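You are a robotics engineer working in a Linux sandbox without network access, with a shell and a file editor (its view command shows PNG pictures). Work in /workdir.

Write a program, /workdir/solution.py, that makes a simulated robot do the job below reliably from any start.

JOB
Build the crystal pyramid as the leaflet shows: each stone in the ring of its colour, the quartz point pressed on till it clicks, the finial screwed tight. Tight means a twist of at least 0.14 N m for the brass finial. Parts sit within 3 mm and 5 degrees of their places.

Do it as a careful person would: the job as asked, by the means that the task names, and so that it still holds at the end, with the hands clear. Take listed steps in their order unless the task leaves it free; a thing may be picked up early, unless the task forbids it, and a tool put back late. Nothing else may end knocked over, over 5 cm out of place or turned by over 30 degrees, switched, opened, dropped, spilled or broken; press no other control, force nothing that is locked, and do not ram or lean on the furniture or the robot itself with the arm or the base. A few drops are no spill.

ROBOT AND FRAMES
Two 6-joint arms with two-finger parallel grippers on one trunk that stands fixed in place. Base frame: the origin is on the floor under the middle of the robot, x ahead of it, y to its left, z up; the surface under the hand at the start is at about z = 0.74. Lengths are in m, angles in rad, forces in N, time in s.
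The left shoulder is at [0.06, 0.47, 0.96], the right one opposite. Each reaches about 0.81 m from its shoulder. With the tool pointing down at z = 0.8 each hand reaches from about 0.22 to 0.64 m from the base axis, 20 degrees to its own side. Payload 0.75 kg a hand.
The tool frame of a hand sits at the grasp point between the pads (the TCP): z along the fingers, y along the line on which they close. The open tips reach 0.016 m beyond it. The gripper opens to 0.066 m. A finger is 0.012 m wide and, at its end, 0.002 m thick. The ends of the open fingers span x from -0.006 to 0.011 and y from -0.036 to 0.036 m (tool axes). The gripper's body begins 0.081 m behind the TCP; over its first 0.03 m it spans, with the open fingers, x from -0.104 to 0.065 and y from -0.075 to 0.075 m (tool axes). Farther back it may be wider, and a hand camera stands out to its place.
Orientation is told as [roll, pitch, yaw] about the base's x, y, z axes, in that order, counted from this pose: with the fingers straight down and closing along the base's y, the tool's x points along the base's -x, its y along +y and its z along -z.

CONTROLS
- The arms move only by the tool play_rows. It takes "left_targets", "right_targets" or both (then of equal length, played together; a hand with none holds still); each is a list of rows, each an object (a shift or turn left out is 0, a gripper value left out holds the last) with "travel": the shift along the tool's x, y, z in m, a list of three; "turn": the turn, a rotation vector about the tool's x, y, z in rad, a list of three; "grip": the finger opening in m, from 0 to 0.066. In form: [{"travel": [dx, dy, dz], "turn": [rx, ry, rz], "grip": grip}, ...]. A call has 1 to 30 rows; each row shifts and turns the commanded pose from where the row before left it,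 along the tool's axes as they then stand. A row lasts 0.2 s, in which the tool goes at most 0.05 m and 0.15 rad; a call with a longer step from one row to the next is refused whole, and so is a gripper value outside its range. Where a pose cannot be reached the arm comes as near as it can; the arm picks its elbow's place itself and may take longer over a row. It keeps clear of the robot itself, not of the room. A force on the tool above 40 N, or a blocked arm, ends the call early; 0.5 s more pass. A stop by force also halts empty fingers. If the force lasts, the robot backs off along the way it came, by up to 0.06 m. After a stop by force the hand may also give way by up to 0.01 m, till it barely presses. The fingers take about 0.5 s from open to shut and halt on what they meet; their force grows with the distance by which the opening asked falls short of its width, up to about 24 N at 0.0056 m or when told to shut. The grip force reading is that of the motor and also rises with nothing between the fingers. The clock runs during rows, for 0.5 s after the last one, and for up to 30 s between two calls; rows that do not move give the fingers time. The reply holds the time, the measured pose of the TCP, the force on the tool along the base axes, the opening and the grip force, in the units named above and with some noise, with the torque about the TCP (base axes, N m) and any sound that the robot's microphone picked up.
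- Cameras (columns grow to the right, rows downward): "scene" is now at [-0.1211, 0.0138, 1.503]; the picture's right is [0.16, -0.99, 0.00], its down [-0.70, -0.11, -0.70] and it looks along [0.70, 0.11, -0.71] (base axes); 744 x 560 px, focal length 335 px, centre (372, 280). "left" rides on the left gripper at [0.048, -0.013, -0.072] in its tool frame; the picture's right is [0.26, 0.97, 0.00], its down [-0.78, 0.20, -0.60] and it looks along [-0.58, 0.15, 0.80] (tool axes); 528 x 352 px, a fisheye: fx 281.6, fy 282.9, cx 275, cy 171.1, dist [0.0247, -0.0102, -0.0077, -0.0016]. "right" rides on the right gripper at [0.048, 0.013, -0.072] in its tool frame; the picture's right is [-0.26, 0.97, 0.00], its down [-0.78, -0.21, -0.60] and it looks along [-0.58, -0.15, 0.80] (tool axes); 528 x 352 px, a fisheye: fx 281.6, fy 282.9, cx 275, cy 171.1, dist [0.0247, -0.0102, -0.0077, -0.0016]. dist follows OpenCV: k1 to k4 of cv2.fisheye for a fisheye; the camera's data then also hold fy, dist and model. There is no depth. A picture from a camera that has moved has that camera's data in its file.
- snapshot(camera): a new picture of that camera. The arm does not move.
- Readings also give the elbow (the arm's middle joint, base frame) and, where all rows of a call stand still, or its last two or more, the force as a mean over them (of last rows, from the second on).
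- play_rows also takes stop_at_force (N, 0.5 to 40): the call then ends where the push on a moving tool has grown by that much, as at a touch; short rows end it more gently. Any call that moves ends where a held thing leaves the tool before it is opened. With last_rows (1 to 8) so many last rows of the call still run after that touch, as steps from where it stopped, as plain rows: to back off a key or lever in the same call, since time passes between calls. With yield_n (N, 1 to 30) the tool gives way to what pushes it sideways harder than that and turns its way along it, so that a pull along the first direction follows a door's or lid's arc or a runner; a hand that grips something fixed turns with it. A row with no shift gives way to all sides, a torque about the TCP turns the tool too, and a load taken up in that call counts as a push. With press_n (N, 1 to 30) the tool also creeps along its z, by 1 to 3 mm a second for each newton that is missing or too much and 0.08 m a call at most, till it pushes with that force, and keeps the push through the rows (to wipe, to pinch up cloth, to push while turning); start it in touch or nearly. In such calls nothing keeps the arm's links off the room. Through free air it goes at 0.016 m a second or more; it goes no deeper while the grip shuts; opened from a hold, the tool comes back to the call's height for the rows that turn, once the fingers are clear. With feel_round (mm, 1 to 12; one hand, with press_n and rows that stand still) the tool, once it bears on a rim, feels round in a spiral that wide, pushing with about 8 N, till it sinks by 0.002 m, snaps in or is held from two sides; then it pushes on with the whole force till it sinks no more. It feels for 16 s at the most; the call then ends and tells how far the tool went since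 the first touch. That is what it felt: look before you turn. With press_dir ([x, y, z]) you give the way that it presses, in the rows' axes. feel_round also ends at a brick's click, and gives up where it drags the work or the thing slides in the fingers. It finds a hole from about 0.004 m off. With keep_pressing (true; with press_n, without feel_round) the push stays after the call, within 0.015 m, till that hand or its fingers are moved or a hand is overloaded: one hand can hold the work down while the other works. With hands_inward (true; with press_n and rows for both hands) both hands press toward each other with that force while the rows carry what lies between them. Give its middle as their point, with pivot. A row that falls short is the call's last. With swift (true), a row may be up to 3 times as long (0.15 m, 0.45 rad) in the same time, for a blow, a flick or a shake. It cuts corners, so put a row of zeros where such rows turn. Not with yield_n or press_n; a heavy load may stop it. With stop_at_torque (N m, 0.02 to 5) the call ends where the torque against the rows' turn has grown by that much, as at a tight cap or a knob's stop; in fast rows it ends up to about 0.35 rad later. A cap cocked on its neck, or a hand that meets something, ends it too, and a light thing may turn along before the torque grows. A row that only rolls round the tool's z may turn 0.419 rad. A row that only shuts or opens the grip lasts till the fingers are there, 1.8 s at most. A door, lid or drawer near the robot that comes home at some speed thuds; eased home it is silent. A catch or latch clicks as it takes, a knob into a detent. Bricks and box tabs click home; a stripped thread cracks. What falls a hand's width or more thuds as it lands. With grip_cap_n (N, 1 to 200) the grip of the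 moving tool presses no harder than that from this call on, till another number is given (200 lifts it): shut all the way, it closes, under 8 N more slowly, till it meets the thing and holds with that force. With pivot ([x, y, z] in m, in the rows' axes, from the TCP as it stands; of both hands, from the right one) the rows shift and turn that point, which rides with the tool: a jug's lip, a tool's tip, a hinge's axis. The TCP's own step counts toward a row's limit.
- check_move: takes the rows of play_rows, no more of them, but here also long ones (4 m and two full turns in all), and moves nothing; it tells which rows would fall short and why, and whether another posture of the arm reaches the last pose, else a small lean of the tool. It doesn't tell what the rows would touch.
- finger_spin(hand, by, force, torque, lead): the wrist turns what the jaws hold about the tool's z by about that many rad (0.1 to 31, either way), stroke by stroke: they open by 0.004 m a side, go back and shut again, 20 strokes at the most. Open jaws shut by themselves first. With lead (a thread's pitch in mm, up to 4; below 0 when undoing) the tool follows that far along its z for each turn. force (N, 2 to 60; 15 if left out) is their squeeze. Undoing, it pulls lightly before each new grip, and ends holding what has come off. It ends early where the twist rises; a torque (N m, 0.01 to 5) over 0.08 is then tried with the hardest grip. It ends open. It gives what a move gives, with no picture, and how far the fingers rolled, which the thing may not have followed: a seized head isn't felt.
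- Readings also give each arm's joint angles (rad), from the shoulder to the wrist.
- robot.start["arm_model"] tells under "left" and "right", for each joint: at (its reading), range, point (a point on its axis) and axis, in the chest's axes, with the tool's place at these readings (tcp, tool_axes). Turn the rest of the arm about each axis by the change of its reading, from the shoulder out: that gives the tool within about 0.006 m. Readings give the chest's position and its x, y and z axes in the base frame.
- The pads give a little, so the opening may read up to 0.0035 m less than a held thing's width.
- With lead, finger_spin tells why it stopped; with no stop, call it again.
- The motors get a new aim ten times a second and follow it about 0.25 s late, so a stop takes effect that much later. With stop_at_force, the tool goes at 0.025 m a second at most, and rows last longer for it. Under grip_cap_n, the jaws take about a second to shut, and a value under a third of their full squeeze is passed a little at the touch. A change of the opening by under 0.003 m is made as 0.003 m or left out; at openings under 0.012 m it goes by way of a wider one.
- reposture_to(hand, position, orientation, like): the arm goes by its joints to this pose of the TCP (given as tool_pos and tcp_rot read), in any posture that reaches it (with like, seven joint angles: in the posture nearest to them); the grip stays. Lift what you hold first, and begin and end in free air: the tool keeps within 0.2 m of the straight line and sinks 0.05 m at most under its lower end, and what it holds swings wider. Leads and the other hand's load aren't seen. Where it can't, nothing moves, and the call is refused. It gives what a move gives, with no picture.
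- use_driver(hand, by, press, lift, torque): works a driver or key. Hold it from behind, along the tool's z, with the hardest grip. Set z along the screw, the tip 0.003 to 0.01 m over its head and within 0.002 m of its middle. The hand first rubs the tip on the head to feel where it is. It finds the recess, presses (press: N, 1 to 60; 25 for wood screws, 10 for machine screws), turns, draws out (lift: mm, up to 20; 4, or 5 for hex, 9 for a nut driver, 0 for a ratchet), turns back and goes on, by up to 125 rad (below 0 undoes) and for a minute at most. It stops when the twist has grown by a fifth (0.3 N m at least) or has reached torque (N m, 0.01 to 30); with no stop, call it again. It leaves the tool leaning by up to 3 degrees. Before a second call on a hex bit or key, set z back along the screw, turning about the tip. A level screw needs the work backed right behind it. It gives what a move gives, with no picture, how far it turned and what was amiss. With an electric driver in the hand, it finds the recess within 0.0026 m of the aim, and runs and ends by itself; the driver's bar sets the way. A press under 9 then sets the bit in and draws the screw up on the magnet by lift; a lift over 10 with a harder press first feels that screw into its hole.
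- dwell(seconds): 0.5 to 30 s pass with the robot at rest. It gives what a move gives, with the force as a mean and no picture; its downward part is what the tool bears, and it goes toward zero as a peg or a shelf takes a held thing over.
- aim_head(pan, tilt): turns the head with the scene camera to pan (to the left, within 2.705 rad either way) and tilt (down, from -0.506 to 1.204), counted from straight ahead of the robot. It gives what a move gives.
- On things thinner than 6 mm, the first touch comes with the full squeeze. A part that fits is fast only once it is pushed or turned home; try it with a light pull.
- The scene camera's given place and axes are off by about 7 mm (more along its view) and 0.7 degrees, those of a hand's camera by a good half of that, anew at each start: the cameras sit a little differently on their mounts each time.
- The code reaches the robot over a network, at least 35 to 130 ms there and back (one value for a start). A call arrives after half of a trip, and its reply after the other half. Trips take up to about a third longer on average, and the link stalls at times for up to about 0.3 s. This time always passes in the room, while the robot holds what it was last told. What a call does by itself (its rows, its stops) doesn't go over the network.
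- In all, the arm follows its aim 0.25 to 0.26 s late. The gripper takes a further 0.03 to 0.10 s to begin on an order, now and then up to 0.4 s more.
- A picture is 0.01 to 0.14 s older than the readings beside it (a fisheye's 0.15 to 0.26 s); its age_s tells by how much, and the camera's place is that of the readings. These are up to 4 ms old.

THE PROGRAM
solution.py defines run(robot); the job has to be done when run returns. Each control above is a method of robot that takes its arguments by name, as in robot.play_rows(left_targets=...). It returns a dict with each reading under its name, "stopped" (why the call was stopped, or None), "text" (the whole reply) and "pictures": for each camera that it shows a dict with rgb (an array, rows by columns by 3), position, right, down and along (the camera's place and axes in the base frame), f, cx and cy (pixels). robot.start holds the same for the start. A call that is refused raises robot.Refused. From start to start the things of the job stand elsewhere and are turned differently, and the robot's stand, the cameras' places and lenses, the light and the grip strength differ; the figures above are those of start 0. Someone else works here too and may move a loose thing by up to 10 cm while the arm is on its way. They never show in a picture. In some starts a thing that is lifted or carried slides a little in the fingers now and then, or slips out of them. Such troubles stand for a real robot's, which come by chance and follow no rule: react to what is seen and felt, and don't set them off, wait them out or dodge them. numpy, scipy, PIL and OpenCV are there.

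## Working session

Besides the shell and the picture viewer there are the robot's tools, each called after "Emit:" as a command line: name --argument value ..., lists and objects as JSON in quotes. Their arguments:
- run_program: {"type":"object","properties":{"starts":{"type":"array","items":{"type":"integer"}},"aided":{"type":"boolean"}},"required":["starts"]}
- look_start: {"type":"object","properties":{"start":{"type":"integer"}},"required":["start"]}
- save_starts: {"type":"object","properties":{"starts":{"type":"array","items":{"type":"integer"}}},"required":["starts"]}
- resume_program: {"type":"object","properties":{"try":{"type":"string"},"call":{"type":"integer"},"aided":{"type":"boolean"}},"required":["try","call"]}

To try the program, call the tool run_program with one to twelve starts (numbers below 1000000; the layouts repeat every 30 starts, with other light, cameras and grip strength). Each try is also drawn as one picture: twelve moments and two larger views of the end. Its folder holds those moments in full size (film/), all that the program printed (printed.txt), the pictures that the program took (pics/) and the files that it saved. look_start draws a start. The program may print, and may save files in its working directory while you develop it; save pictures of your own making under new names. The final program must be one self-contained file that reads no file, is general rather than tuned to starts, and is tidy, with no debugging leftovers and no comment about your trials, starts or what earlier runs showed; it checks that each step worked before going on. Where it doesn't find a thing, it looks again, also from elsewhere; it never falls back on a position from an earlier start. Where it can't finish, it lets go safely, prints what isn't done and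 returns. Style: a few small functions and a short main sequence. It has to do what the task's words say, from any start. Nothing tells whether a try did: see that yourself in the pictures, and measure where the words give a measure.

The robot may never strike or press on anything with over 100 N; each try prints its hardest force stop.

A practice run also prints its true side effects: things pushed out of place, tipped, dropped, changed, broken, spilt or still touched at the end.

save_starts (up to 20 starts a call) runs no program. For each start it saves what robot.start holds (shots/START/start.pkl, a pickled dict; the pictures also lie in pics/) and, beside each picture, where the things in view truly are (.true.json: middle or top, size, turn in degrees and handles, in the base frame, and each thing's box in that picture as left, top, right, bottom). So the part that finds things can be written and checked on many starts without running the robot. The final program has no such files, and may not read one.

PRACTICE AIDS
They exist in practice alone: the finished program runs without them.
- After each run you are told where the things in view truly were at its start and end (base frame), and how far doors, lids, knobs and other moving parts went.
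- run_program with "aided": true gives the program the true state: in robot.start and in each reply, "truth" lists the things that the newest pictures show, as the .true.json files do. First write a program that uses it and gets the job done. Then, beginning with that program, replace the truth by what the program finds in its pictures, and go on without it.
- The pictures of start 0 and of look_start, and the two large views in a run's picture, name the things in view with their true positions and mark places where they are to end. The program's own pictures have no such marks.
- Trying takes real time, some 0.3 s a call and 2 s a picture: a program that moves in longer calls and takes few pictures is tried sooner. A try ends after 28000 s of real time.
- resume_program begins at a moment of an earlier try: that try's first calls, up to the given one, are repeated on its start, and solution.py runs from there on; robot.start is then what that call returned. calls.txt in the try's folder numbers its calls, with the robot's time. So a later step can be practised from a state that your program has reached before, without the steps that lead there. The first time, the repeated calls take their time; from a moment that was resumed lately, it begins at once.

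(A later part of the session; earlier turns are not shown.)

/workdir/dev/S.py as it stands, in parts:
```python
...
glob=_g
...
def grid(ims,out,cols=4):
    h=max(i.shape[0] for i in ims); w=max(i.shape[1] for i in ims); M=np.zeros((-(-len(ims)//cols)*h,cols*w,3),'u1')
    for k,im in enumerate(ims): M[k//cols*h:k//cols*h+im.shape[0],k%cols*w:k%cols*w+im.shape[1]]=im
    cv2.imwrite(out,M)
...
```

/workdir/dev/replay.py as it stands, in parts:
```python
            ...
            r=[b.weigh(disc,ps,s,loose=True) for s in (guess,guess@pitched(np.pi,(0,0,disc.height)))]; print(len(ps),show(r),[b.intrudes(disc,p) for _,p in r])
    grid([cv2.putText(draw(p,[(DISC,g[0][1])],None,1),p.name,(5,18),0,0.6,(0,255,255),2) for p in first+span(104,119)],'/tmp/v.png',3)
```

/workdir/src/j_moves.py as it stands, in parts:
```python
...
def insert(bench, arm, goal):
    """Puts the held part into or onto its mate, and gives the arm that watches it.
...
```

Emit:
run_program --starts '[222,223,224,225,226,227,228,229,230,231,232,233]'

```text
start 222: the program ran to its end; ended at 1582 s after 808 calls; force stops 0; side effects: none; picture: runs/026_start222/film.png
truly, at the start (base frame, m): walnut plinth middle [0.484, 0.067, 0.753], turned -9.0 degrees; tall copper post middle [0.532, 0.415, 0.803], turned -90.0 degrees; tall copper post middle [0.532, 0.375, 0.803], turned -90.0 degrees; tall copper post middle [0.532, 0.335, 0.803], turned -90.0 degrees; tall copper post middle [0.532, 0.295, 0.803], turned -90.0 degrees; short copper post middle [0.488, 0.395, 0.778], turned -90.0 degrees; short copper post middle [0.488, 0.355, 0.778], turned -90.0 degrees; short copper post middle [0.488, 0.315, 0.778], turned -90.0 degrees; short copper post middle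 [0.488, 0.275, 0.778], turned -90.0 degrees; brass spindle middle [0.532, 0.255, 0.776], turned -90.0 degrees; black spiral disc middle [0.418, 0.265, 0.745], turned 8.0 degrees; copper coil middle [0.507, -0.067, 0.752], turned -1.0 degrees; purple stone middle [0.274, 0.338, 0.755], turned 70.0 degrees; green stone middle [0.283, 0.014, 0.755], turned -129.0 degrees; blue stone middle [0.219, 0.179, 0.755], turned 86.0 degrees; pink stone middle [0.268, 0.147, 0.755], turned -88.0 degrees
truly, at the end (base frame, m): walnut plinth middle [0.404, 0.125, 0.753], turned -10.0 degrees; tall copper post middle [0.45, 0.157, 0.806], turned 91.0 degrees; tall copper post middle [0.437, 0.078, 0.806], turned 91.0 degrees; tall copper post middle [0.358, 0.092, 0.806], turned -148.0 degrees; tall copper post middle [0.371, 0.171, 0.806], turned 117.0 degrees; short copper post middle [0.488, 0.183, 0.781], turned -99.0 degrees; short copper post middle [0.462, 0.041, 0.781], turned 126.0 degrees; short copper post middle [0.321, 0.066, 0.781], turned 36.0 degrees; short copper post middle [0.345, 0.208, 0.781], turned -55.0 degrees; black spiral disc middle [0.404, 0.124, 0.771], turned -106.0 degrees; copper coil middle [0.404, 0.124, 0.788], turned -146.0 degrees; purple stone middle [0.393, 0.065, 0.772], turned 61.0 degrees; green stone middle [0.463, 0.114, 0.772], turned 70.0 degrees; blue stone middle [0.415, 0.183, 0.772], turned 165.0 degrees; pink stone middle [0.345, 0.134, 0.772], turned -8.0 degrees; copper tie frame middle [0.404, 0.125, 0.806], turned -100.0 degrees
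Trouble: the pyramid frame has moved.
The pyramid is built.

start 223: the program ran to its end; ended at 1583 s after 814 calls; force stops 0; side effects: none; picture: runs/026_start223/film.png
truly, at the start (base frame, m): walnut plinth middle [0.493, 0.02, 0.753], turned -65.0 degrees; tall copper post middle [0.532, 0.365, 0.803], turned -90.0 degrees; tall copper post middle [0.532, 0.325, 0.803], turned -90.0 degrees; tall copper post middle [0.532, 0.285, 0.803], turned -90.0 degrees; tall copper post middle [0.532, 0.245, 0.803], turned -90.0 degrees; short copper post middle [0.488, 0.345, 0.778], turned -90.0 degrees; short copper post middle [0.488, 0.305, 0.778], turned -90.0 degrees; short copper post middle [0.488, 0.265, 0.778], turned -90.0 degrees; short copper post middle [0.488, 0.225, 0.778], turned -90.0 degrees; brass spindle middle [0.532, 0.205, 0.776], turned -90.0 degrees; black spiral disc middle [0.394, 0.247, 0.745], turned -124.0 degrees; copper coil middle [0.316, 0.211, 0.752], turned 168.0 degrees; purple stone middle [0.294, 0.071, 0.755], turned -54.0 degrees; green stone middle [0.301, 0.398, 0.755], turned -22.0 degrees; blue stone middle [0.529, 0.458, 0.755], turned -178.0 degrees; pink stone middle [0.377, 0.453, 0.755], turned -44.0 degrees
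truly, at the end (base frame, m): walnut plinth middle [0.36, 0.087, 0.753], turned -81.0 degrees; tall copper post middle [0.405, 0.054, 0.806], turned 41.0 degrees; tall copper post middle [0.326, 0.041, 0.806], turned -136.0 degrees; tall copper post middle [0.314, 0.12, 0.806], turned 134.0 degrees; tall copper post middle [0.393, 0.133, 0.806], turned 53.0 degrees; short copper post middle [0.442, 0.027, 0.781], turned 84.0 degrees; short copper post middle [0.3, 0.005, 0.781], turned 68.0 degrees; short copper post middle [0.277, 0.147, 0.781], turned -36.0 degrees; short copper post middle [0.42, 0.169, 0.781], turned -127.0 degrees; black spiral disc middle [0.359, 0.087, 0.771], turned -100.0 degrees; copper coil middle [0.359, 0.087, 0.788], turned 138.0 degrees; purple stone middle [0.3, 0.079, 0.772], turned 107.0 degrees; green stone middle [0.368, 0.027, 0.772], turned -89.0 degrees; blue stone middle [0.419, 0.096, 0.772], turned -36.0 degrees; pink stone middle [0.351, 0.146, 0.772], turned 131.0 degrees; copper tie frame middle [0.36, 0.087, 0.806], turned 9.0 degrees
The pyramid is built.

start 224: the program ran to its end; ended at 2014 s after 974 calls; force stops 0; side effects: none; picture: runs/026_start224/film.png
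truly, at the start (base frame, m): walnut plinth middle [0.501, 0.163, 0.753], turned -3.0 degrees; tall copper post middle [0.532, 0.465, 0.803], turned -90.0 degrees; tall copper post middle [0.532, 0.425, 0.803], turned -90.0 degrees; tall copper post middle [0.532, 0.385, 0.803], turned -90.0 degrees; tall copper post middle [0.532, 0.345, 0.803], turned -90.0 degrees; short copper post middle [0.488, 0.445, 0.778], turned -90.0 degrees; short copper post middle [0.488, 0.405, 0.778], turned -90.0 degrees; short copper post middle [0.488, 0.365, 0.778], turned -90.0 degrees; short copper post middle [0.488, 0.325, 0.778], turned -90.0 degrees; brass spindle middle [0.532, 0.305, 0.776], turned -90.0 degrees; black spiral disc middle [0.332, 0.133, 0.745], turned -3.0 degrees; copper coil middle [0.37, 0.33, 0.752], turned 46.0 degrees; purple stone middle [0.326, 0.434, 0.755], turned -85.0 degrees; green stone middle [0.536, -0.003, 0.755], turned -70.0 degrees; blue stone middle [0.433, 0.456, 0.755], turned -163.0 degrees; pink stone middle [0.403, 0.397, 0.755], turned -24.0 degrees
truly, at the end (base frame, m): walnut plinth middle [0.367, 0.156, 0.753], turned 2.0 degrees; tall copper post middle [0.405, 0.197, 0.806], turned 102.0 degrees; tall copper post middle [0.409, 0.118, 0.806], turned 179.0 degrees; tall copper post middle [0.329, 0.114, 0.806], turned -151.0 degrees; tall copper post middle [0.325, 0.193, 0.806], turned 131.0 degrees; short copper post middle [0.436, 0.231, 0.781], turned 124.0 degrees; short copper post middle [0.442, 0.087, 0.781], turned 168.0 degrees; short copper post middle [0.298, 0.08, 0.781], turned 48.0 degrees; short copper post middle [0.292, 0.224, 0.781], turned -43.0 degrees; black spiral disc middle [0.367, 0.156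, 0.771], turned -127.0 degrees; copper coil middle [0.367, 0.156, 0.788], turned -145.0 degrees; purple stone middle [0.37, 0.095, 0.772], turned 131.0 degrees; green stone middle [0.426, 0.158, 0.772], turned 166.0 degrees; blue stone middle [0.364, 0.215, 0.772], turned 19.0 degrees; pink stone middle [0.307, 0.153, 0.772], turned -98.0 degrees; copper tie frame middle [0.367, 0.155, 0.806], turned 92.0 degrees
Trouble: the tall post has slipped out of the fingers.
Trouble: the tie frame has slipped out of the fingers.
Trouble: the pyramid frame has slipped out of the fingers.
The pyramid is built.

start 225: the program ran to its end; ended at 4009 s after 1713 calls; force stops 21, the hardest at 47 N; side effects: none; picture: runs/026_start225/film.png
truly, at the start (base frame, m): walnut plinth middle [0.545, 0.014, 0.753], turned 171.0 degrees; tall copper post middle [0.582, 0.365, 0.803], turned -90.0 degrees; tall copper post middle [0.582, 0.325, 0.803], turned -90.0 degrees; tall copper post middle [0.582, 0.285, 0.803], turned -90.0 degrees; tall copper post middle [0.582, 0.245, 0.803], turned -90.0 degrees; short copper post middle [0.538, 0.345, 0.778], turned -90.0 degrees; short copper post middle [0.538, 0.305, 0.778], turned -90.0 degrees; short copper post middle [0.538, 0.265, 0.778], turned -90.0 degrees; short copper post middle [0.538, 0.225, 0.778], turned -90.0 degrees; brass spindle middle [0.582, 0.205, 0.776], turned -90.0 degrees; black spiral disc middle [0.334, -0.183, 0.745], turned -178.0 degrees; copper coil middle [0.327, 0.153, 0.752], turned 20.0 degrees; purple stone middle [0.286, 0.262, 0.755], turned -76.0 degrees; green stone middle [0.628, 0.279, 0.755], turned -113.0 degrees; blue stone middle [0.377, 0.368, 0.755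], turned -119.0 degrees; pink stone middle [0.384, 0.211, 0.755], turned -158.0 degrees
truly, at the end (base frame, m): walnut plinth middle [0.383, 0.137, 0.753], turned 168.0 degrees; tall copper post middle [0.582, 0.365, 0.803], turned -90.0 degrees; tall copper post middle [0.582, 0.325, 0.803], turned -90.0 degrees; tall copper post middle [0.582, 0.285, 0.803], turned -90.0 degrees; tall copper post middle [0.582, 0.245, 0.803], turned -90.0 degrees; short copper post middle [0.538, 0.345, 0.778], turned -90.0 degrees; short copper post middle [0.538, 0.305, 0.778], turned -90.0 degrees; short copper post middle [0.538, 0.265, 0.778], turned -90.0 degrees; short copper post middle [0.538, 0.225, 0.778], turned -90.0 degrees; black spiral disc middle [0.383, 0.138, 0.771], turned 103.0 degrees; copper coil middle [0.383, 0.138, 0.788], turned 104.0 degrees; purple stone middle [0.286, 0.262, 0.755], turned -76.0 degrees; green stone middle [0.628, 0.279, 0.755], turned -113.0 degrees; blue stone middle [0.377, 0.368, 0.755], turned -119.0 degrees; pink stone middle [0.376, 0.298, 0.755], turned 172.0 degrees; copper tie frame middle [0.547, -0.235, 0.746], turned -28.0 degrees
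Trouble: the spindle is not to be seen.
Trouble: the spindle cannot be reached.
Trouble: a pose is out of reach.
Trouble: a pose is out of reach.
Trouble: the quartz point does not sit right.
Trouble: the quartz point does not sit right.
Trouble: the quartz point does not sit right.
Trouble: the quartz point does not sit right.
Trouble: the quartz point does not sit right.
Trouble: the quartz point does not sit right.
Trouble: the quartz point does not sit right.
Trouble: the quartz point does not sit right.
Trouble: the quartz point does not sit right.
Trouble: the quartz point does not sit right.
Not done: quartz point, tall post, tall post, tall post, tall post, blue stone, pink stone, purple stone, green stone, short post, short post, short post, short post, tie frame, pyramid frame, finial.

start 226: the program ran to its end; ended at 2144 s after 1086 calls; force stops 0; side effects: none; picture: runs/026_start226/film.png
truly, at the start (base frame, m): walnut plinth middle [0.532, -0.034, 0.753], turned 5.0 degrees; tall copper post middle [0.582, 0.315, 0.803], turned -90.0 degrees; tall copper post middle [0.582, 0.275, 0.803], turned -90.0 degrees; tall copper post middle [0.582, 0.235, 0.803], turned -90.0 degrees; tall copper post middle [0.582, 0.195, 0.803], turned -90.0 degrees; short copper post middle [0.538, 0.295, 0.778], turned -90.0 degrees; short copper post middle [0.538, 0.255, 0.778], turned -90.0 degrees; short copper post middle [0.538, 0.215, 0.778], turned -90.0 degrees; short copper post middle [0.538, 0.175, 0.778], turned -90.0 degrees; brass spindle middle [0.582, 0.155, 0.776], turned -90.0 degrees; black spiral disc middle [0.305, 0.027, 0.745], turned 152.0 degrees; copper coil middle [0.401, 0.051, 0.752], turned 117.0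 degrees; purple stone middle [0.491, 0.149, 0.755], turned 11.0 degrees; green stone middle [0.333, 0.266, 0.755], turned -122.0 degrees; blue stone middle [0.404, 0.359, 0.755], turned -148.0 degrees; pink stone middle [0.644, 0.202, 0.755], turned -12.0 degrees
truly, at the end (base frame, m): walnut plinth middle [0.382, 0.144, 0.753], turned 1.0 degrees; tall copper post middle [0.421, 0.184, 0.806], turned 117.0 degrees; tall copper post middle [0.423, 0.105, 0.806], turned -12.0 degrees; tall copper post middle [0.343, 0.103, 0.806], turned -125.0 degrees; tall copper post middle [0.341, 0.183, 0.806], turned 126.0 degrees; short copper post middle [0.455, 0.073, 0.781], turned 168.0 degrees; short copper post middle [0.311, 0.071, 0.781], turned 45.0 degrees; short copper post middle [0.309, 0.215, 0.781], turned 15.0 degrees; black spiral disc middle [0.382, 0.144, 0.771], turned 179.0 degrees; copper coil middle [0.382, 0.144, 0.788], turned -94.0 degrees; purple stone middle [0.383, 0.084, 0.772], turned -167.0 degrees; green stone middle [0.442, 0.145, 0.772], turned -137.0 degrees; blue stone middle [0.382, 0.203, 0.772], turned -59.0 degrees; pink stone middle [0.323, 0.143, 0.772], turned 19.0 degrees; copper tie frame middle [0.382, 0.144, 0.806], turned 91.0 degrees; pointed copper roof middle [0.382, 0.144, 0.888], turned 1.0 degrees
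Trouble: the blue stone has slipped out of the fingers.
Trouble: the place of the short post is out of reach.
Trouble: the pyramid frame has slipped out of the fingers.
The pyramid is built.

start 227: the program ran to its end; ended at 1729 s after 872 calls; force stops 0; side effects: none; picture: runs/026_start227/film.png
truly, at the start (base frame, m): walnut plinth middle [0.492, -0.021, 0.753], turned -94.0 degrees; tall copper post middle [0.532, 0.315, 0.803], turned -90.0 degrees; tall copper post middle [0.532, 0.275, 0.803], turned -90.0 degrees; tall copper post middle [0.532, 0.235, 0.803], turned -90.0 degrees; tall copper post middle [0.532, 0.195, 0.803], turned -90.0 degrees; short copper post middle [0.488, 0.295, 0.778], turned -90.0 degrees; short copper post middle [0.488, 0.255, 0.778], turned -90.0 degrees; short copper post middle [0.488, 0.215, 0.778], turned -90.0 degrees; short copper post middle [0.488, 0.175, 0.778], turned -90.0 degrees; brass spindle middle [0.532, 0.155, 0.776], turned -90.0 degrees; black spiral disc middle [0.324, 0.121, 0.745], turned 36.0 degrees; copper coil middle [0.309, -0.34, 0.752], turned -167.0 degrees; purple stone middle [0.608, 0.32, 0.755], turned -70.0 degrees; green stone middle [0.594, 0.225, 0.755], turned -61.0 degrees; blue stone middle [0.427, 0.316, 0.755], turned -26.0 degrees; pink stone middle [0.271, -0.004, 0.755], turned -169.0 degrees
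truly, at the end (base frame, m): walnut plinth middle [0.346, 0.084, 0.753], turned -88.0 degrees; tall copper post middle [0.388, 0.046, 0.806], turned 29.0 degrees; tall copper post middle [0.308, 0.043, 0.806], turned -140.0 degrees; tall copper post middle [0.305, 0.123, 0.806], turned 128.0 degrees; tall copper post middle [0.385, 0.126, 0.806], turned 38.0 degrees; short copper post middle [0.42, 0.015, 0.781], turned -41.0 degrees; short copper post middle [0.277, 0.01, 0.781], turned 47.0 degrees; short copper post middle [0.272, 0.154, 0.781], turned -42.0 degrees; short copper post middle [0.416, 0.159, 0.781], turned -119.0 degrees; black spiral disc middle [0.347, 0.084, 0.771], turned -111.0 degrees; copper coil middle [0.346, 0.084, 0.788], turned -1.0 degrees; purple stone middle [0.286, 0.083, 0.772], turned -70.0 degrees; green stone middle [0.348, 0.025, 0.772], turned -75.0 degrees; blue stone middle [0.406, 0.086, 0.772], turned 65.0 degrees; pink stone middle [0.344, 0.145, 0.772], turned -46.0 degrees; copper tie frame middle [0.346, 0.085, 0.806], turned -178.0 degrees
Trouble: the place of the coil is out of reach.
Trouble: right hand out of reach, approached as far as the arm can.
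The pyramid is built.

start 228: the program ran to its end; ended at 1943 s after 990 calls; force stops 0; side effects: none; picture: runs/026_start228/film.png
truly, at the start (base frame, m): walnut plinth middle [0.436, -0.049, 0.753], turned -97.0 degrees; tall copper post middle [0.532, 0.315, 0.803], turned -90.0 degrees; tall copper post middle [0.532, 0.275, 0.803], turned -90.0 degrees; tall copper post middle [0.532, 0.235, 0.803], turned -90.0 degrees; tall copper post middle [0.532, 0.195, 0.803], turned -90.0 degrees; short copper post middle [0.488, 0.295, 0.778], turned -90.0 degrees; short copper post middle [0.488, 0.255, 0.778], turned -90.0 degrees; short copper post middle [0.488, 0.215, 0.778], turned -90.0 degrees; short copper post middle [0.488, 0.175, 0.778], turned -90.0 degrees; brass spindle middle [0.532, 0.155, 0.776], turned -90.0 degrees; black spiral disc middle [0.335, 0.183, 0.745], turned 6.0 degrees; copper coil middle [0.277, -0.084, 0.752], turned 101.0 degrees; purple stone middle [0.353, 0.239, 0.755], turned -179.0 degrees; green stone middle [0.368, 0.393, 0.755], turned 5.0 degrees; blue stone middle [0.605, 0.295, 0.755], turned -165.0 degrees; pink stone middle [0.303, 0.317, 0.755], turned 150.0 degrees
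truly, at the end (base frame, m): walnut plinth middle [0.338, 0.106, 0.753], turned -93.0 degrees; tall copper post middle [0.376, 0.064, 0.806], turned 26.0 degrees; tall copper post middle [0.296, 0.068, 0.806], turned -147.0 degrees; tall copper post middle [0.3, 0.148, 0.806], turned 123.0 degrees; tall copper post middle [0.38, 0.144, 0.806], turned 40.0 degrees; short copper post middle [0.406, 0.03, 0.781], turned -90.0 degrees; short copper post middle [0.263, 0.039, 0.781], turned 42.0 degrees; short copper post middle [0.27, 0.182, 0.781], turned -48.0 degrees; short copper post middle [0.414, 0.174, 0.781], turned -153.0 degrees; black spiral disc middle [0.338, 0.106, 0.771], turned -41.0 degrees; copper coil middle [0.338, 0.106, 0.788], turned -127.0 degrees; purple stone middle [0.278, 0.109, 0.772], turned -2.0 degrees; green stone middle [0.334, 0.047, 0.772], turned 44.0 degrees; blue stone middle [0.398, 0.104, 0.772], turned 11.0 degrees; pink stone middle [0.342, 0.166, 0.772], turned 162.0 degrees; copper tie frame middle [0.338, 0.106, 0.806], turned -3.0 degrees
Trouble: the coil is not where it was.
Trouble: the short post sits askew in the fingers.
Trouble: the pyramid frame is not where it was.
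The pyramid is built.

start 229: the program ran to its end; ended at 1437 s after 749 calls; force stops 0; side effects: none; picture: runs/026_start229/film.png
truly, at the start (base frame, m): walnut plinth middle [0.486, 0.03, 0.753], turned -102.0 degrees; tall copper post middle [0.532, 0.365, 0.803], turned -90.0 degrees; tall copper post middle [0.532, 0.325, 0.803], turned -90.0 degrees; tall copper post middle [0.532, 0.285, 0.803], turned -90.0 degrees; tall copper post middle [0.532, 0.245, 0.803], turned -90.0 degrees; short copper post middle [0.488, 0.345, 0.778], turned -90.0 degrees; short copper post middle [0.488, 0.305, 0.778], turned -90.0 degrees; short copper post middle [0.488, 0.265, 0.778], turned -90.0 degrees; short copper post middle [0.488, 0.225, 0.778], turned -90.0 degrees; brass spindle middle [0.532, 0.205, 0.776], turned -90.0 degrees; black spiral disc middle [0.395, -0.148, 0.745], turned -18.0 degrees; copper coil middle [0.357, -0.275, 0.752], turned 40.0 degrees; purple stone middle [0.429, 0.282, 0.755], turned -94.0 degrees; green stone middle [0.279, 0.232, 0.755], turned -25.0 degrees; blue stone middle [0.338, 0.101, 0.755], turned -87.0 degrees; pink stone middle [0.235, 0.295, 0.755], turned 153.0 degrees
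truly, at the end (base frame, m): walnut plinth middle [0.338, 0.104, 0.753], turned -89.0 degrees; tall copper post middle [0.379, 0.065, 0.806], turned 31.0 degrees; tall copper post middle [0.299, 0.063, 0.806], turned -139.0 degrees; tall copper post middle [0.297, 0.143, 0.806], turned 145.0 degrees; tall copper post middle [0.377, 0.145, 0.806], turned 38.0 degrees; short copper post middle [0.411, 0.034, 0.781], turned -147.0 degrees; short copper post middle [0.268, 0.031, 0.781], turned 46.0 degrees; short copper post middle [0.265, 0.174, 0.781], turned -44.0 degrees; black spiral disc middle [0.338, 0.104, 0.771], turned 59.0 degrees; copper coil middle [0.338, 0.104, 0.788], turned 163.0 degrees; purple stone middle [0.278, 0.103, 0.772], turned 177.0 degrees; green stone middle [0.339, 0.045, 0.772], turned -113.0 degrees; blue stone middle [0.398, 0.105, 0.772], turned -176.0 degrees; pink stone middle [0.337, 0.164, 0.772], turned -146.0 degrees; copper tie frame middle [0.338, 0.104, 0.806], turned -89.0 degrees; pointed copper roof middle [0.338, 0.104, 0.888], turned -89.0 degrees
The pyramid is built.

start 230: the program ran to its end; ended at 1755 s after 931 calls; force stops 0; side effects: none; picture: runs/026_start230/film.png
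truly, at the start (base frame, m): walnut plinth middle [0.531, 0.012, 0.753], turned 82.0 degrees; tall copper post middle [0.582, 0.365, 0.803], turned -90.0 degrees; tall copper post middle [0.582, 0.325, 0.803], turned -90.0 degrees; tall copper post middle [0.582, 0.285, 0.803], turned -90.0 degrees; tall copper post middle [0.582, 0.245, 0.803], turned -90.0 degrees; short copper post middle [0.538, 0.345, 0.778], turned -90.0 degrees; short copper post middle [0.538, 0.305, 0.778], turned -90.0 degrees; short copper post middle [0.538, 0.265, 0.778], turned -90.0 degrees; short copper post middle [0.538, 0.225, 0.778], turned -90.0 degrees; brass spindle middle [0.582, 0.205, 0.776], turned -90.0 degrees; black spiral disc middle [0.438, 0.181, 0.745], turned -12.0 degrees; copper coil middle [0.387, -0.056, 0.752], turned -75.0 degrees; purple stone middle [0.354, 0.111, 0.755], turned -34.0 degrees; green stone middle [0.582, 0.428, 0.755], turned -166.0 degrees; blue stone middle [0.338, 0.412, 0.755], turned -176.0 degrees; pink stone middle [0.33, 0.221, 0.755], turned -50.0 degrees
truly, at the end (base frame, m): walnut plinth middle [0.387, 0.199, 0.753], turned 90.0 degrees; tall copper post middle [0.346, 0.239, 0.806], turned -170.0 degrees; tall copper post middle [0.426, 0.24, 0.806], turned 77.0 degrees; tall copper post middle [0.427, 0.16, 0.806], turned -81.0 degrees; tall copper post middle [0.347, 0.159, 0.806], turned -146.0 degrees; short copper post middle [0.315, 0.271, 0.781], turned 104.0 degrees; short copper post middle [0.459, 0.127, 0.781], turned 106.0 degrees; short copper post middle [0.315, 0.127, 0.781], turned 45.0 degrees; black spiral disc middle [0.387, 0.199, 0.771], turned 122.0 degrees; copper coil middle [0.387, 0.199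, 0.788], turned 92.0 degrees; purple stone middle [0.447, 0.199, 0.772], turned 43.0 degrees; green stone middle [0.387, 0.258, 0.772], turned 164.0 degrees; blue stone middle [0.327, 0.198, 0.772], turned -73.0 degrees; pink stone middle [0.387, 0.139, 0.772], turned 130.0 degrees; copper tie frame middle [0.387, 0.199, 0.806], turned -90.0 degrees; pointed copper roof middle [0.387, 0.199, 0.888], turned -180.0 degrees
The pyramid is built.

start 231: the program ran to its end; ended at 1437 s after 755 calls; force stops 0; side effects: none; picture: runs/026_start231/film.png
truly, at the start (base frame, m): walnut plinth middle [0.391, -0.065, 0.753], turned 12.0 degrees; tall copper post middle [0.532, 0.365, 0.803], turned -90.0 degrees; tall copper post middle [0.532, 0.325, 0.803], turned -90.0 degrees; tall copper post middle [0.532, 0.285, 0.803], turned -90.0 degrees; tall copper post middle [0.532, 0.245, 0.803], turned -90.0 degrees; short copper post middle [0.488, 0.345, 0.778], turned -90.0 degrees; short copper post middle [0.488, 0.305, 0.778], turned -90.0 degrees; short copper post middle [0.488, 0.265, 0.778], turned -90.0 degrees; short copper post middle [0.488, 0.225, 0.778], turned -90.0 degrees; brass spindle middle [0.532, 0.205, 0.776], turned -90.0 degrees; black spiral disc middle [0.346, 0.176, 0.745], turned 99.0 degrees; copper coil middle [0.555, -0.019, 0.752], turned -106.0 degrees; purple stone middle [0.583, 0.296, 0.755], turned 82.0 degrees; green stone middle [0.336, 0.24, 0.755], turned 159.0 degrees; blue stone middle [0.579, 0.111, 0.755], turned 167.0 degrees; pink stone middle [0.608, 0.248, 0.755], turned -98.0 degrees
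truly, at the end (base frame, m): walnut plinth middle [0.342, 0.107, 0.753], turned 12.0 degrees; tall copper post middle [0.373, 0.154, 0.806], turned 111.0 degrees; tall copper post middle [0.39, 0.076, 0.806], turned -23.0 degrees; tall copper post middle [0.312, 0.059, 0.806], turned -113.0 degrees; tall copper post middle [0.295, 0.137, 0.806], turned 138.0 degrees; short copper post middle [0.398, 0.192, 0.781], turned -65.0 degrees; short copper post middle [0.427, 0.051, 0.781], turned 161.0 degrees; short copper post middle [0.286, 0.022, 0.781], turned 56.0 degrees; short copper post middle [0.257, 0.163, 0.781], turned -34.0 degrees; black spiral disc middle [0.342, 0.107, 0.771], turned -174.0 degrees; copper coil middle [0.342, 0.107, 0.788], turned -31.0 degrees; purple stone middle [0.354, 0.048, 0.772], turned 94.0 degrees; green stone middle [0.401, 0.119, 0.772], turned 126.0 degrees; blue stone middle [0.33, 0.165, 0.772], turned 134.0 degrees; pink stone middle [0.283, 0.095, 0.772], turned -56.0 degrees; copper tie frame middle [0.342, 0.107, 0.806], turned -168.0 degrees
The pyramid is built.

start 232: the program ran to its end; ended at 1476 s after 780 calls; force stops 0; side effects: none; picture: runs/026_start232/film.png
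truly, at the start (base frame, m): walnut plinth middle [0.386, 0.011, 0.753], turned -92.0 degrees; tall copper post middle [0.482, 0.365, 0.803], turned -90.0 degrees; tall copper post middle [0.482, 0.325, 0.803], turned -90.0 degrees; tall copper post middle [0.482, 0.285, 0.803], turned -90.0 degrees; tall copper post middle [0.482, 0.245, 0.803], turned -90.0 degrees; short copper post middle [0.438, 0.345, 0.778], turned -90.0 degrees; short copper post middle [0.438, 0.305, 0.778], turned -90.0 degrees; short copper post middle [0.438, 0.265, 0.778], turned -90.0 degrees; short copper post middle [0.438, 0.225, 0.778], turned -90.0 degrees; brass spindle middle [0.482, 0.205, 0.776], turned -90.0 degrees; black spiral disc middle [0.218, 0.148, 0.745], turned 43.0 degrees; copper coil middle [0.363, 0.213, 0.752], turned 36.0 degrees; purple stone middle [0.26, 0.276, 0.755], turned 126.0 degrees; green stone middle [0.541, 0.201, 0.755], turned 169.0 degrees; blue stone middle [0.54, 0.131, 0.755], turned -10.0 degrees; pink stone middle [0.547, 0.061, 0.755], turned -23.0 degrees
truly, at the end (base frame, m): walnut plinth middle [0.344, 0.063, 0.753], turned -89.0 degrees; tall copper post middle [0.385, 0.023, 0.806], turned -9.0 degrees; tall copper post middle [0.305, 0.022, 0.806], turned -138.0 degrees; tall copper post middle [0.303, 0.102, 0.806], turned 128.0 degrees; tall copper post middle [0.383, 0.103, 0.806], turned 41.0 degrees; short copper post middle [0.417, -0.008, 0.781], turned 136.0 degrees; short copper post middle [0.273, -0.01, 0.781], turned 46.0 degrees; short copper post middle [0.271, 0.134, 0.781], turned -44.0 degrees; short copper post middle [0.415, 0.136, 0.781], turned -134.0 degrees; black spiral disc middle [0.344, 0.063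, 0.771], turned 176.0 degrees; copper coil middle [0.344, 0.063, 0.788], turned 140.0 degrees; purple stone middle [0.284, 0.062, 0.772], turned -129.0 degrees; green stone middle [0.345, 0.003, 0.772], turned 154.0 degrees; blue stone middle [0.404, 0.064, 0.772], turned -143.0 degrees; pink stone middle [0.344, 0.122, 0.772], turned -68.0 degrees; copper tie frame middle [0.344, 0.063, 0.806], turned -179.0 degrees
The pyramid is built.

start 233: the program ran to its end; ended at 2138 s after 890 calls; force stops 0; side effects: none; picture: runs/026_start233/film.png
truly, at the start (base frame, m): walnut plinth middle [0.473, 0.026, 0.753], turned -83.0 degrees; tall copper post middle [0.532, 0.365, 0.803], turned -90.0 degrees; tall copper post middle [0.532, 0.325, 0.803], turned -90.0 degrees; tall copper post middle [0.532, 0.285, 0.803], turned -90.0 degrees; tall copper post middle [0.532, 0.245, 0.803], turned -90.0 degrees; short copper post middle [0.488, 0.345, 0.778], turned -90.0 degrees; short copper post middle [0.488, 0.305, 0.778], turned -90.0 degrees; short copper post middle [0.488, 0.265, 0.778], turned -90.0 degrees; short copper post middle [0.488, 0.225, 0.778], turned -90.0 degrees; brass spindle middle [0.532, 0.205, 0.776], turned -90.0 degrees; black spiral disc middle [0.265, 0.098, 0.745], turned -141.0 degrees; copper coil middle [0.339, 0.062, 0.752], turned 94.0 degrees; purple stone middle [0.382, 0.315, 0.755], turned 57.0 degrees; green stone middle [0.432, 0.174, 0.755], turned 160.0 degrees; blue stone middle [0.607, 0.126, 0.755], turned -78.0 degrees; pink stone middle [0.368, 0.246, 0.755], turned -20.0 degrees
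truly, at the end (base frame, m): walnut plinth middle [0.34, 0.166, 0.753], turned -83.0 degrees; tall copper post middle [0.532, 0.365, 0.803], turned -90.0 degrees; tall copper post middle [0.532, 0.325, 0.803], turned -90.0 degrees; tall copper post middle [0.532, 0.285, 0.803], turned -90.0 degrees; tall copper post middle [0.532, 0.245, 0.803], turned -90.0 degrees; short copper post middle [0.488, 0.345, 0.778], turned -90.0 degrees; short copper post middle [0.488, 0.305, 0.778], turned -90.0 degrees; short copper post middle [0.488, 0.265, 0.778], turned -90.0 degrees; short copper post middle [0.488, 0.225, 0.778], turned -90.0 degrees; black spiral disc middle [0.34, 0.166, 0.771], turned -15.0 degrees; copper coil middle [0.34, 0.166, 0.788], turned -20.0 degrees; purple stone middle [0.382, 0.315, 0.755], turned 57.0 degrees; green stone middle [0.412, 0.469, 0.755], turned -110.0 degrees; blue stone middle [0.607, 0.126, 0.755], turned -78.0 degrees; pink stone middle [0.363, 0.365, 0.755], turned 131.0 degrees; copper tie frame middle [0.457, -0.266, 0.746], turned -107.0 degrees
Trouble: the disc has slipped out of the fingers.
Trouble: the fingers do not get down to the disc.
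Trouble: the fingers do not get down to the disc.
Trouble: the fingers do not get down to the disc.
Trouble: the fingers do not get down to the disc.
Trouble: the quartz point is not to be seen.
Trouble: the quartz point is not to be seen.
Trouble: the quartz point is not to be seen.
Trouble: the quartz point is not to be seen.
Trouble: the quartz point is not to be seen.
Trouble: the quartz point is not to be seen.
Trouble: the quartz point is not to be seen.
Trouble: the quartz point is not to be seen.
Trouble: the quartz point is not to be seen.
Trouble: the quartz point is not to be seen.
Not done: quartz point, tall post, tall post, tall post, tall post, blue stone, pink stone, purple stone, green stone, short post, short post, short post, short post, tie frame, pyramid frame, finial.
```

```bash
cd /workdir; for s in 225 233; do ls runs/026_start$s/pics/*.png | sed 's/.*\///; s/.png//; s/_left/l/; s/_right/r/; s/_scene/S/' | sort -n | tr '\n' ' ' | cut -c1-1300; echo; done; grep reposture runs/026_start225/calls.txt | awk '{printf "%s(%s) ",$1,$2}' | cut -c1-700
python3 - <<'E'
import sys; sys.path.insert(0,'dev')
from S import *
ims=[]
for s,idx in (('225',(-1,-2,-3,-4,-5,-6)),('233',(-1,-2,-3,-4,-5,-6))):
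    fs=sorted([f for f in glob.glob('runs/026_start%s/pics/*.png'%s) if 'scene' not in f],key=lambda f:int(f.split('/')[-1].split('_')[0]))
    for i in idx: ims.append(cv2.putText(cv2.imread(fs[i]),s+' '+fs[i].split('/')[-1],(5,18),0,0.6,(0,255,255),2))
grid(ims,'/tmp/v.png',3)
E
```

```text
000S 000l 000r 004S 007r 009r 012r 014r 017r 019r 022r 027l 029l 032l 034l 037l 039l 042l 046l 049l 051l 054l 058r 061r 063r 066r 068S 073l 086l 092l 099l 112l 118l 125l 137l 144l 150l 162l 168l 175l 191l 193l 195l 197l 199l 202l 206l 219l 222l 226l 227l 229l 231l 235l 236l 239l 241l 246l 249l 254l 256l 258l 260l 264l 266l 268l 270l 274r 276r 278r 280r 282S 284l 286l 288l 292l 294l 296l 300l 302l 304l 306l 308l 311l 313l 315l 318l 321l 323l 325l 328r 330r 332r 334r 337S 339l 341l 343l 346l 349l 351l 353l 355l 358l 361l 366l 368l 371l 373l 378l 381l 385l 396l 402l 406l 409l 411l 413l 416r 418r 420r 422r 424S 426l 428l 430l 433l 435l 437l 440l 443r 445r 447r 449r 451S 453l 455l 457l 460l 462l 464l 466l 470r 472r 474r 476r 478S 480l 482l 484l 486l 497l 504l 510l 522l 528l 534l 546l 548l 552l 556l 562r 574r 580r 586l 597l 599l 606l 614l 624l 626l 633l 641l 651l 653l 667l 670l 672l 675l 677l 694l 697l 699l 701l 705l 723l 727l 729l 731l 734l 736l 738l 740l 744r 746r 748r 750r 752S 754l 756l 758l 761l 763l 765l 768l 786l 788l 790l 792l 794l 811l 815l 817l 819l 821l 839l 842l 844l 846l 849l 851l 853l 855l 858r 860r 862r 864r 867S 869l 871l 873l 876l 878l 880l 882l 899l 903l 906l 908l 911l 928l 931l 933l 935l 940l 959l 962l 964l 966l 969l 971l 973l 975l 978r 980r 982r 984r 986S 988l 990l 

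000S 000l 000r 004S 007r 009r 012r 014r 017r 019r 022r 027l 029l 032l 035l 037l 040l 042l 046l 049l 051l 054l 058r 061r 063r 066r 068S 073l 086l 088l 091l 093l 097r 099r 101r 104r 106S 108l 110l 113l 116l 118l 120l 122l 125l 127l 134l 140l 144l 154l 157l 159l 161l 164r 167r 169r 171r 173S 175l 177l 179l 182l 184l 186l 188l 190l 192l 199l 206l 209l 211l 213l 216r 218r 221r 223r 225S 227l 229l 231l 235l 237l 239l 241l 243l 245l 251l 259l 261l 263l 266l 269r 271r 273r 275r 277S 279l 281l 283l 286l 288l 290l 292l 297r 302r 309l 317l 319l 321l 324l 327r 329r 331r 333r 335S 337l 339l 341l 343l 346l 348l 350l 352l 354l 359l 372l 378l 384l 396l 402l 409l 422l 428l 434l 445l 451l 459l 472l 474l 476l 478l 480l 483l 487l 499l 501l 505l 509l 516l 525l 527l 534l 541l 552l 554l 561l 565l 567l 569l 571l 574r 576r 578r 581r 583S 585l 587l 589l 591l 593l 595l 597l 599l 601l 605l 608l 610l 612l 615r 617r 619r 621r 623S 625l 627l 629l 631l 633l 635l 637l 642r 647r 650l 653l 655l 657l 660r 662r 664r 666r 668S 670l 672l 674l 676l 678l 680l 682l 687r 692r 695l 698l 700l 702l 705r 707r 709r 711r 713S 715l 717l 719l 721l 723l 725l 727l 729l 731l 735l 737l 739l 741l 745r 747r 749r 751r 753S 755l 757l 759l 761l 763l 765l 767l 769l 771l 775l 777l 779l 781l 784r 787r 789r 791r 793S 795l 797l 799l 801l 803l 

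1(1.5) 2(3.4) 76(184.8) 99(219.6) 122(250.5) 144(288.4) 215(427.2) 360(818.4) 458(1063.7) 482(1106.0) 508(1149.4) 558(1244.3) 584(1297.3) 606(1345.3) 608(1352.8) 610(1360.2) 632(1405.6) 634(1413.1) 636(1420.2) 660(1465.7) 662(1473.2) 664(1480.7) 721(1624.2) 723(1631.6) 725(1638.4) 746(1678.7) 748(1686.2) 750(1693.6) 773(1740.9) 775(1748.4) 777(1753.2) 832(1888.6) 834(1896.0) 836(1903.5) 860(1960.2) 862(1967.6) 864(1972.6) 890(2024.2) 892(2031.6) 894(2039.0) 950(2175.1) 952(2182.5) 954(2189.9) 976(2231.3) 978(2238.8) 980(2245.6) 1005(2296.0) 1007(2303.4) 1009(2310.8) 1066(2448.3) 1068(2455.7) 1070(2463.1) 1093(2512.8) 1095(2520.2) 1097(2527.7) 1118(2566.7) 1120(2574.1) 1122(2581.5) 1178(2722.
```

View /tmp/v.png

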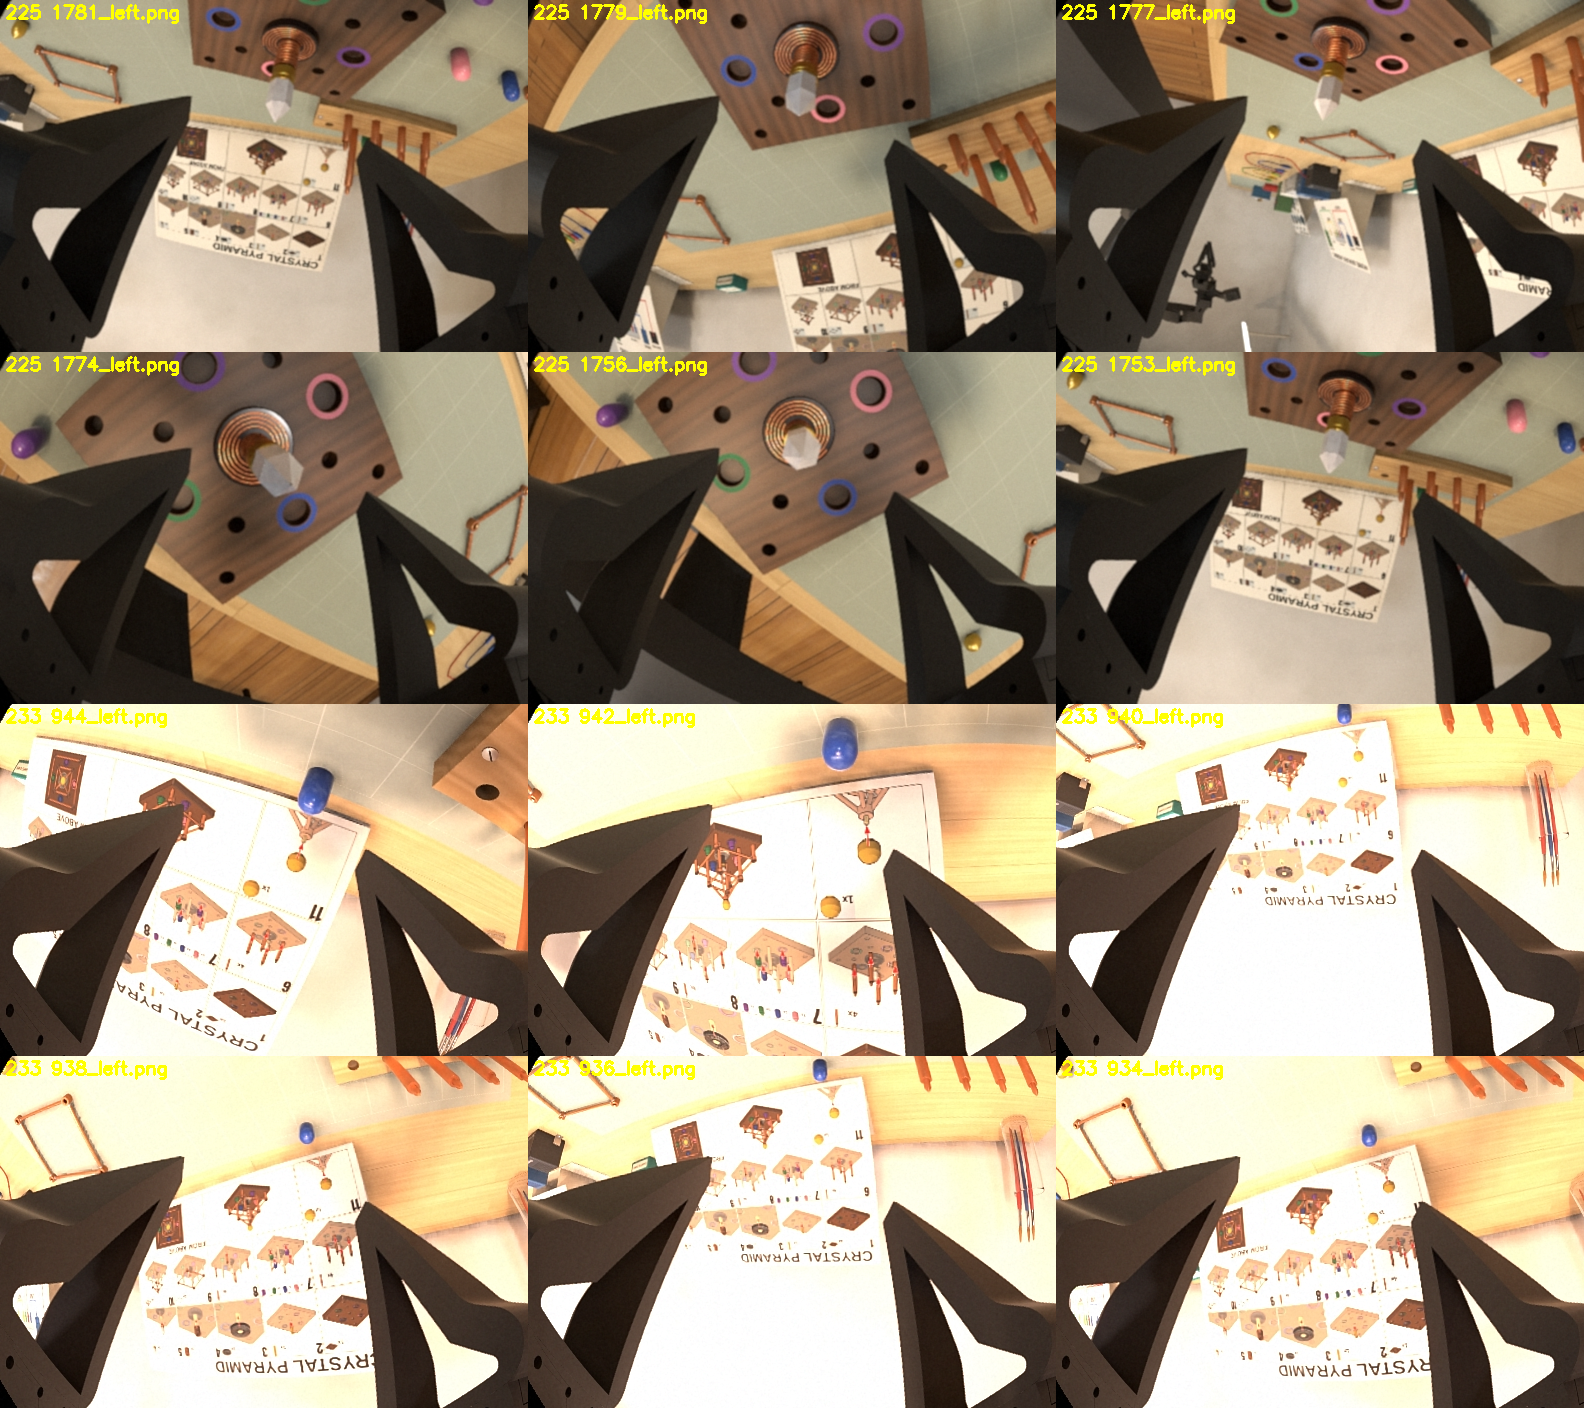

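```bash
cd /workdir; python3 - <<'E'
import sys; sys.path.insert(0,'dev')
from S import *
def im(s,n,crop=None):
    f=glob.glob('runs/026_start%s/pics/%03d_*.png'%(s,n))[0]; a=cv2.imread(f)
    if crop: x,y=crop; a=cv2.resize(a[max(y-59,0):max(y-59,0)+117,x-88:x+88],(528,352),interpolation=cv2.INTER_CUBIC)
    return cv2.putText(cv2.resize(a,(528,352)),'%s %d'%(s,n),(5,18),0,0.6,(0,0,255),2)
ims=[im('225',1777,(272,70)),im('225',1781,(285,70)),im('225',670,(272,70)),im('225',246),im('225',254),im('225',292)]
ims+=[im('233',n) for n in (583,561,565,552,554,642)]
grid(ims,'/tmp/v.png',3)
E
grep -h "" runs/026_start225/calls.txt | sed -n '590,612p' | tr '\n' ';'
```

```text
590 1311.0 s play_rows;591 1312.4 s play_rows;592 1315.6 s play_rows;593 1316.6 s play_rows;594 1317.6 s play_rows;595 1319.8 s play_rows;596 1321.4 s play_rows;597 1328.0 s play_rows;598 1332.2 s play_rows;599 1332.3 s snapshot;600 1335.2 s play_rows;601 1335.3 s snapshot;602 1337.5 s play_rows;603 1338.5 s play_rows;604 1340.3 s play_rows;605 1344.5 s play_rows;606 1345.3 s reposture_to;607 1351.9 s play_rows;608 1352.8 s reposture_to;609 1359.4 s play_rows;610 1360.2 s reposture_to;611 1362.1 s play_rows;612 1363.1 s play_rows;
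```

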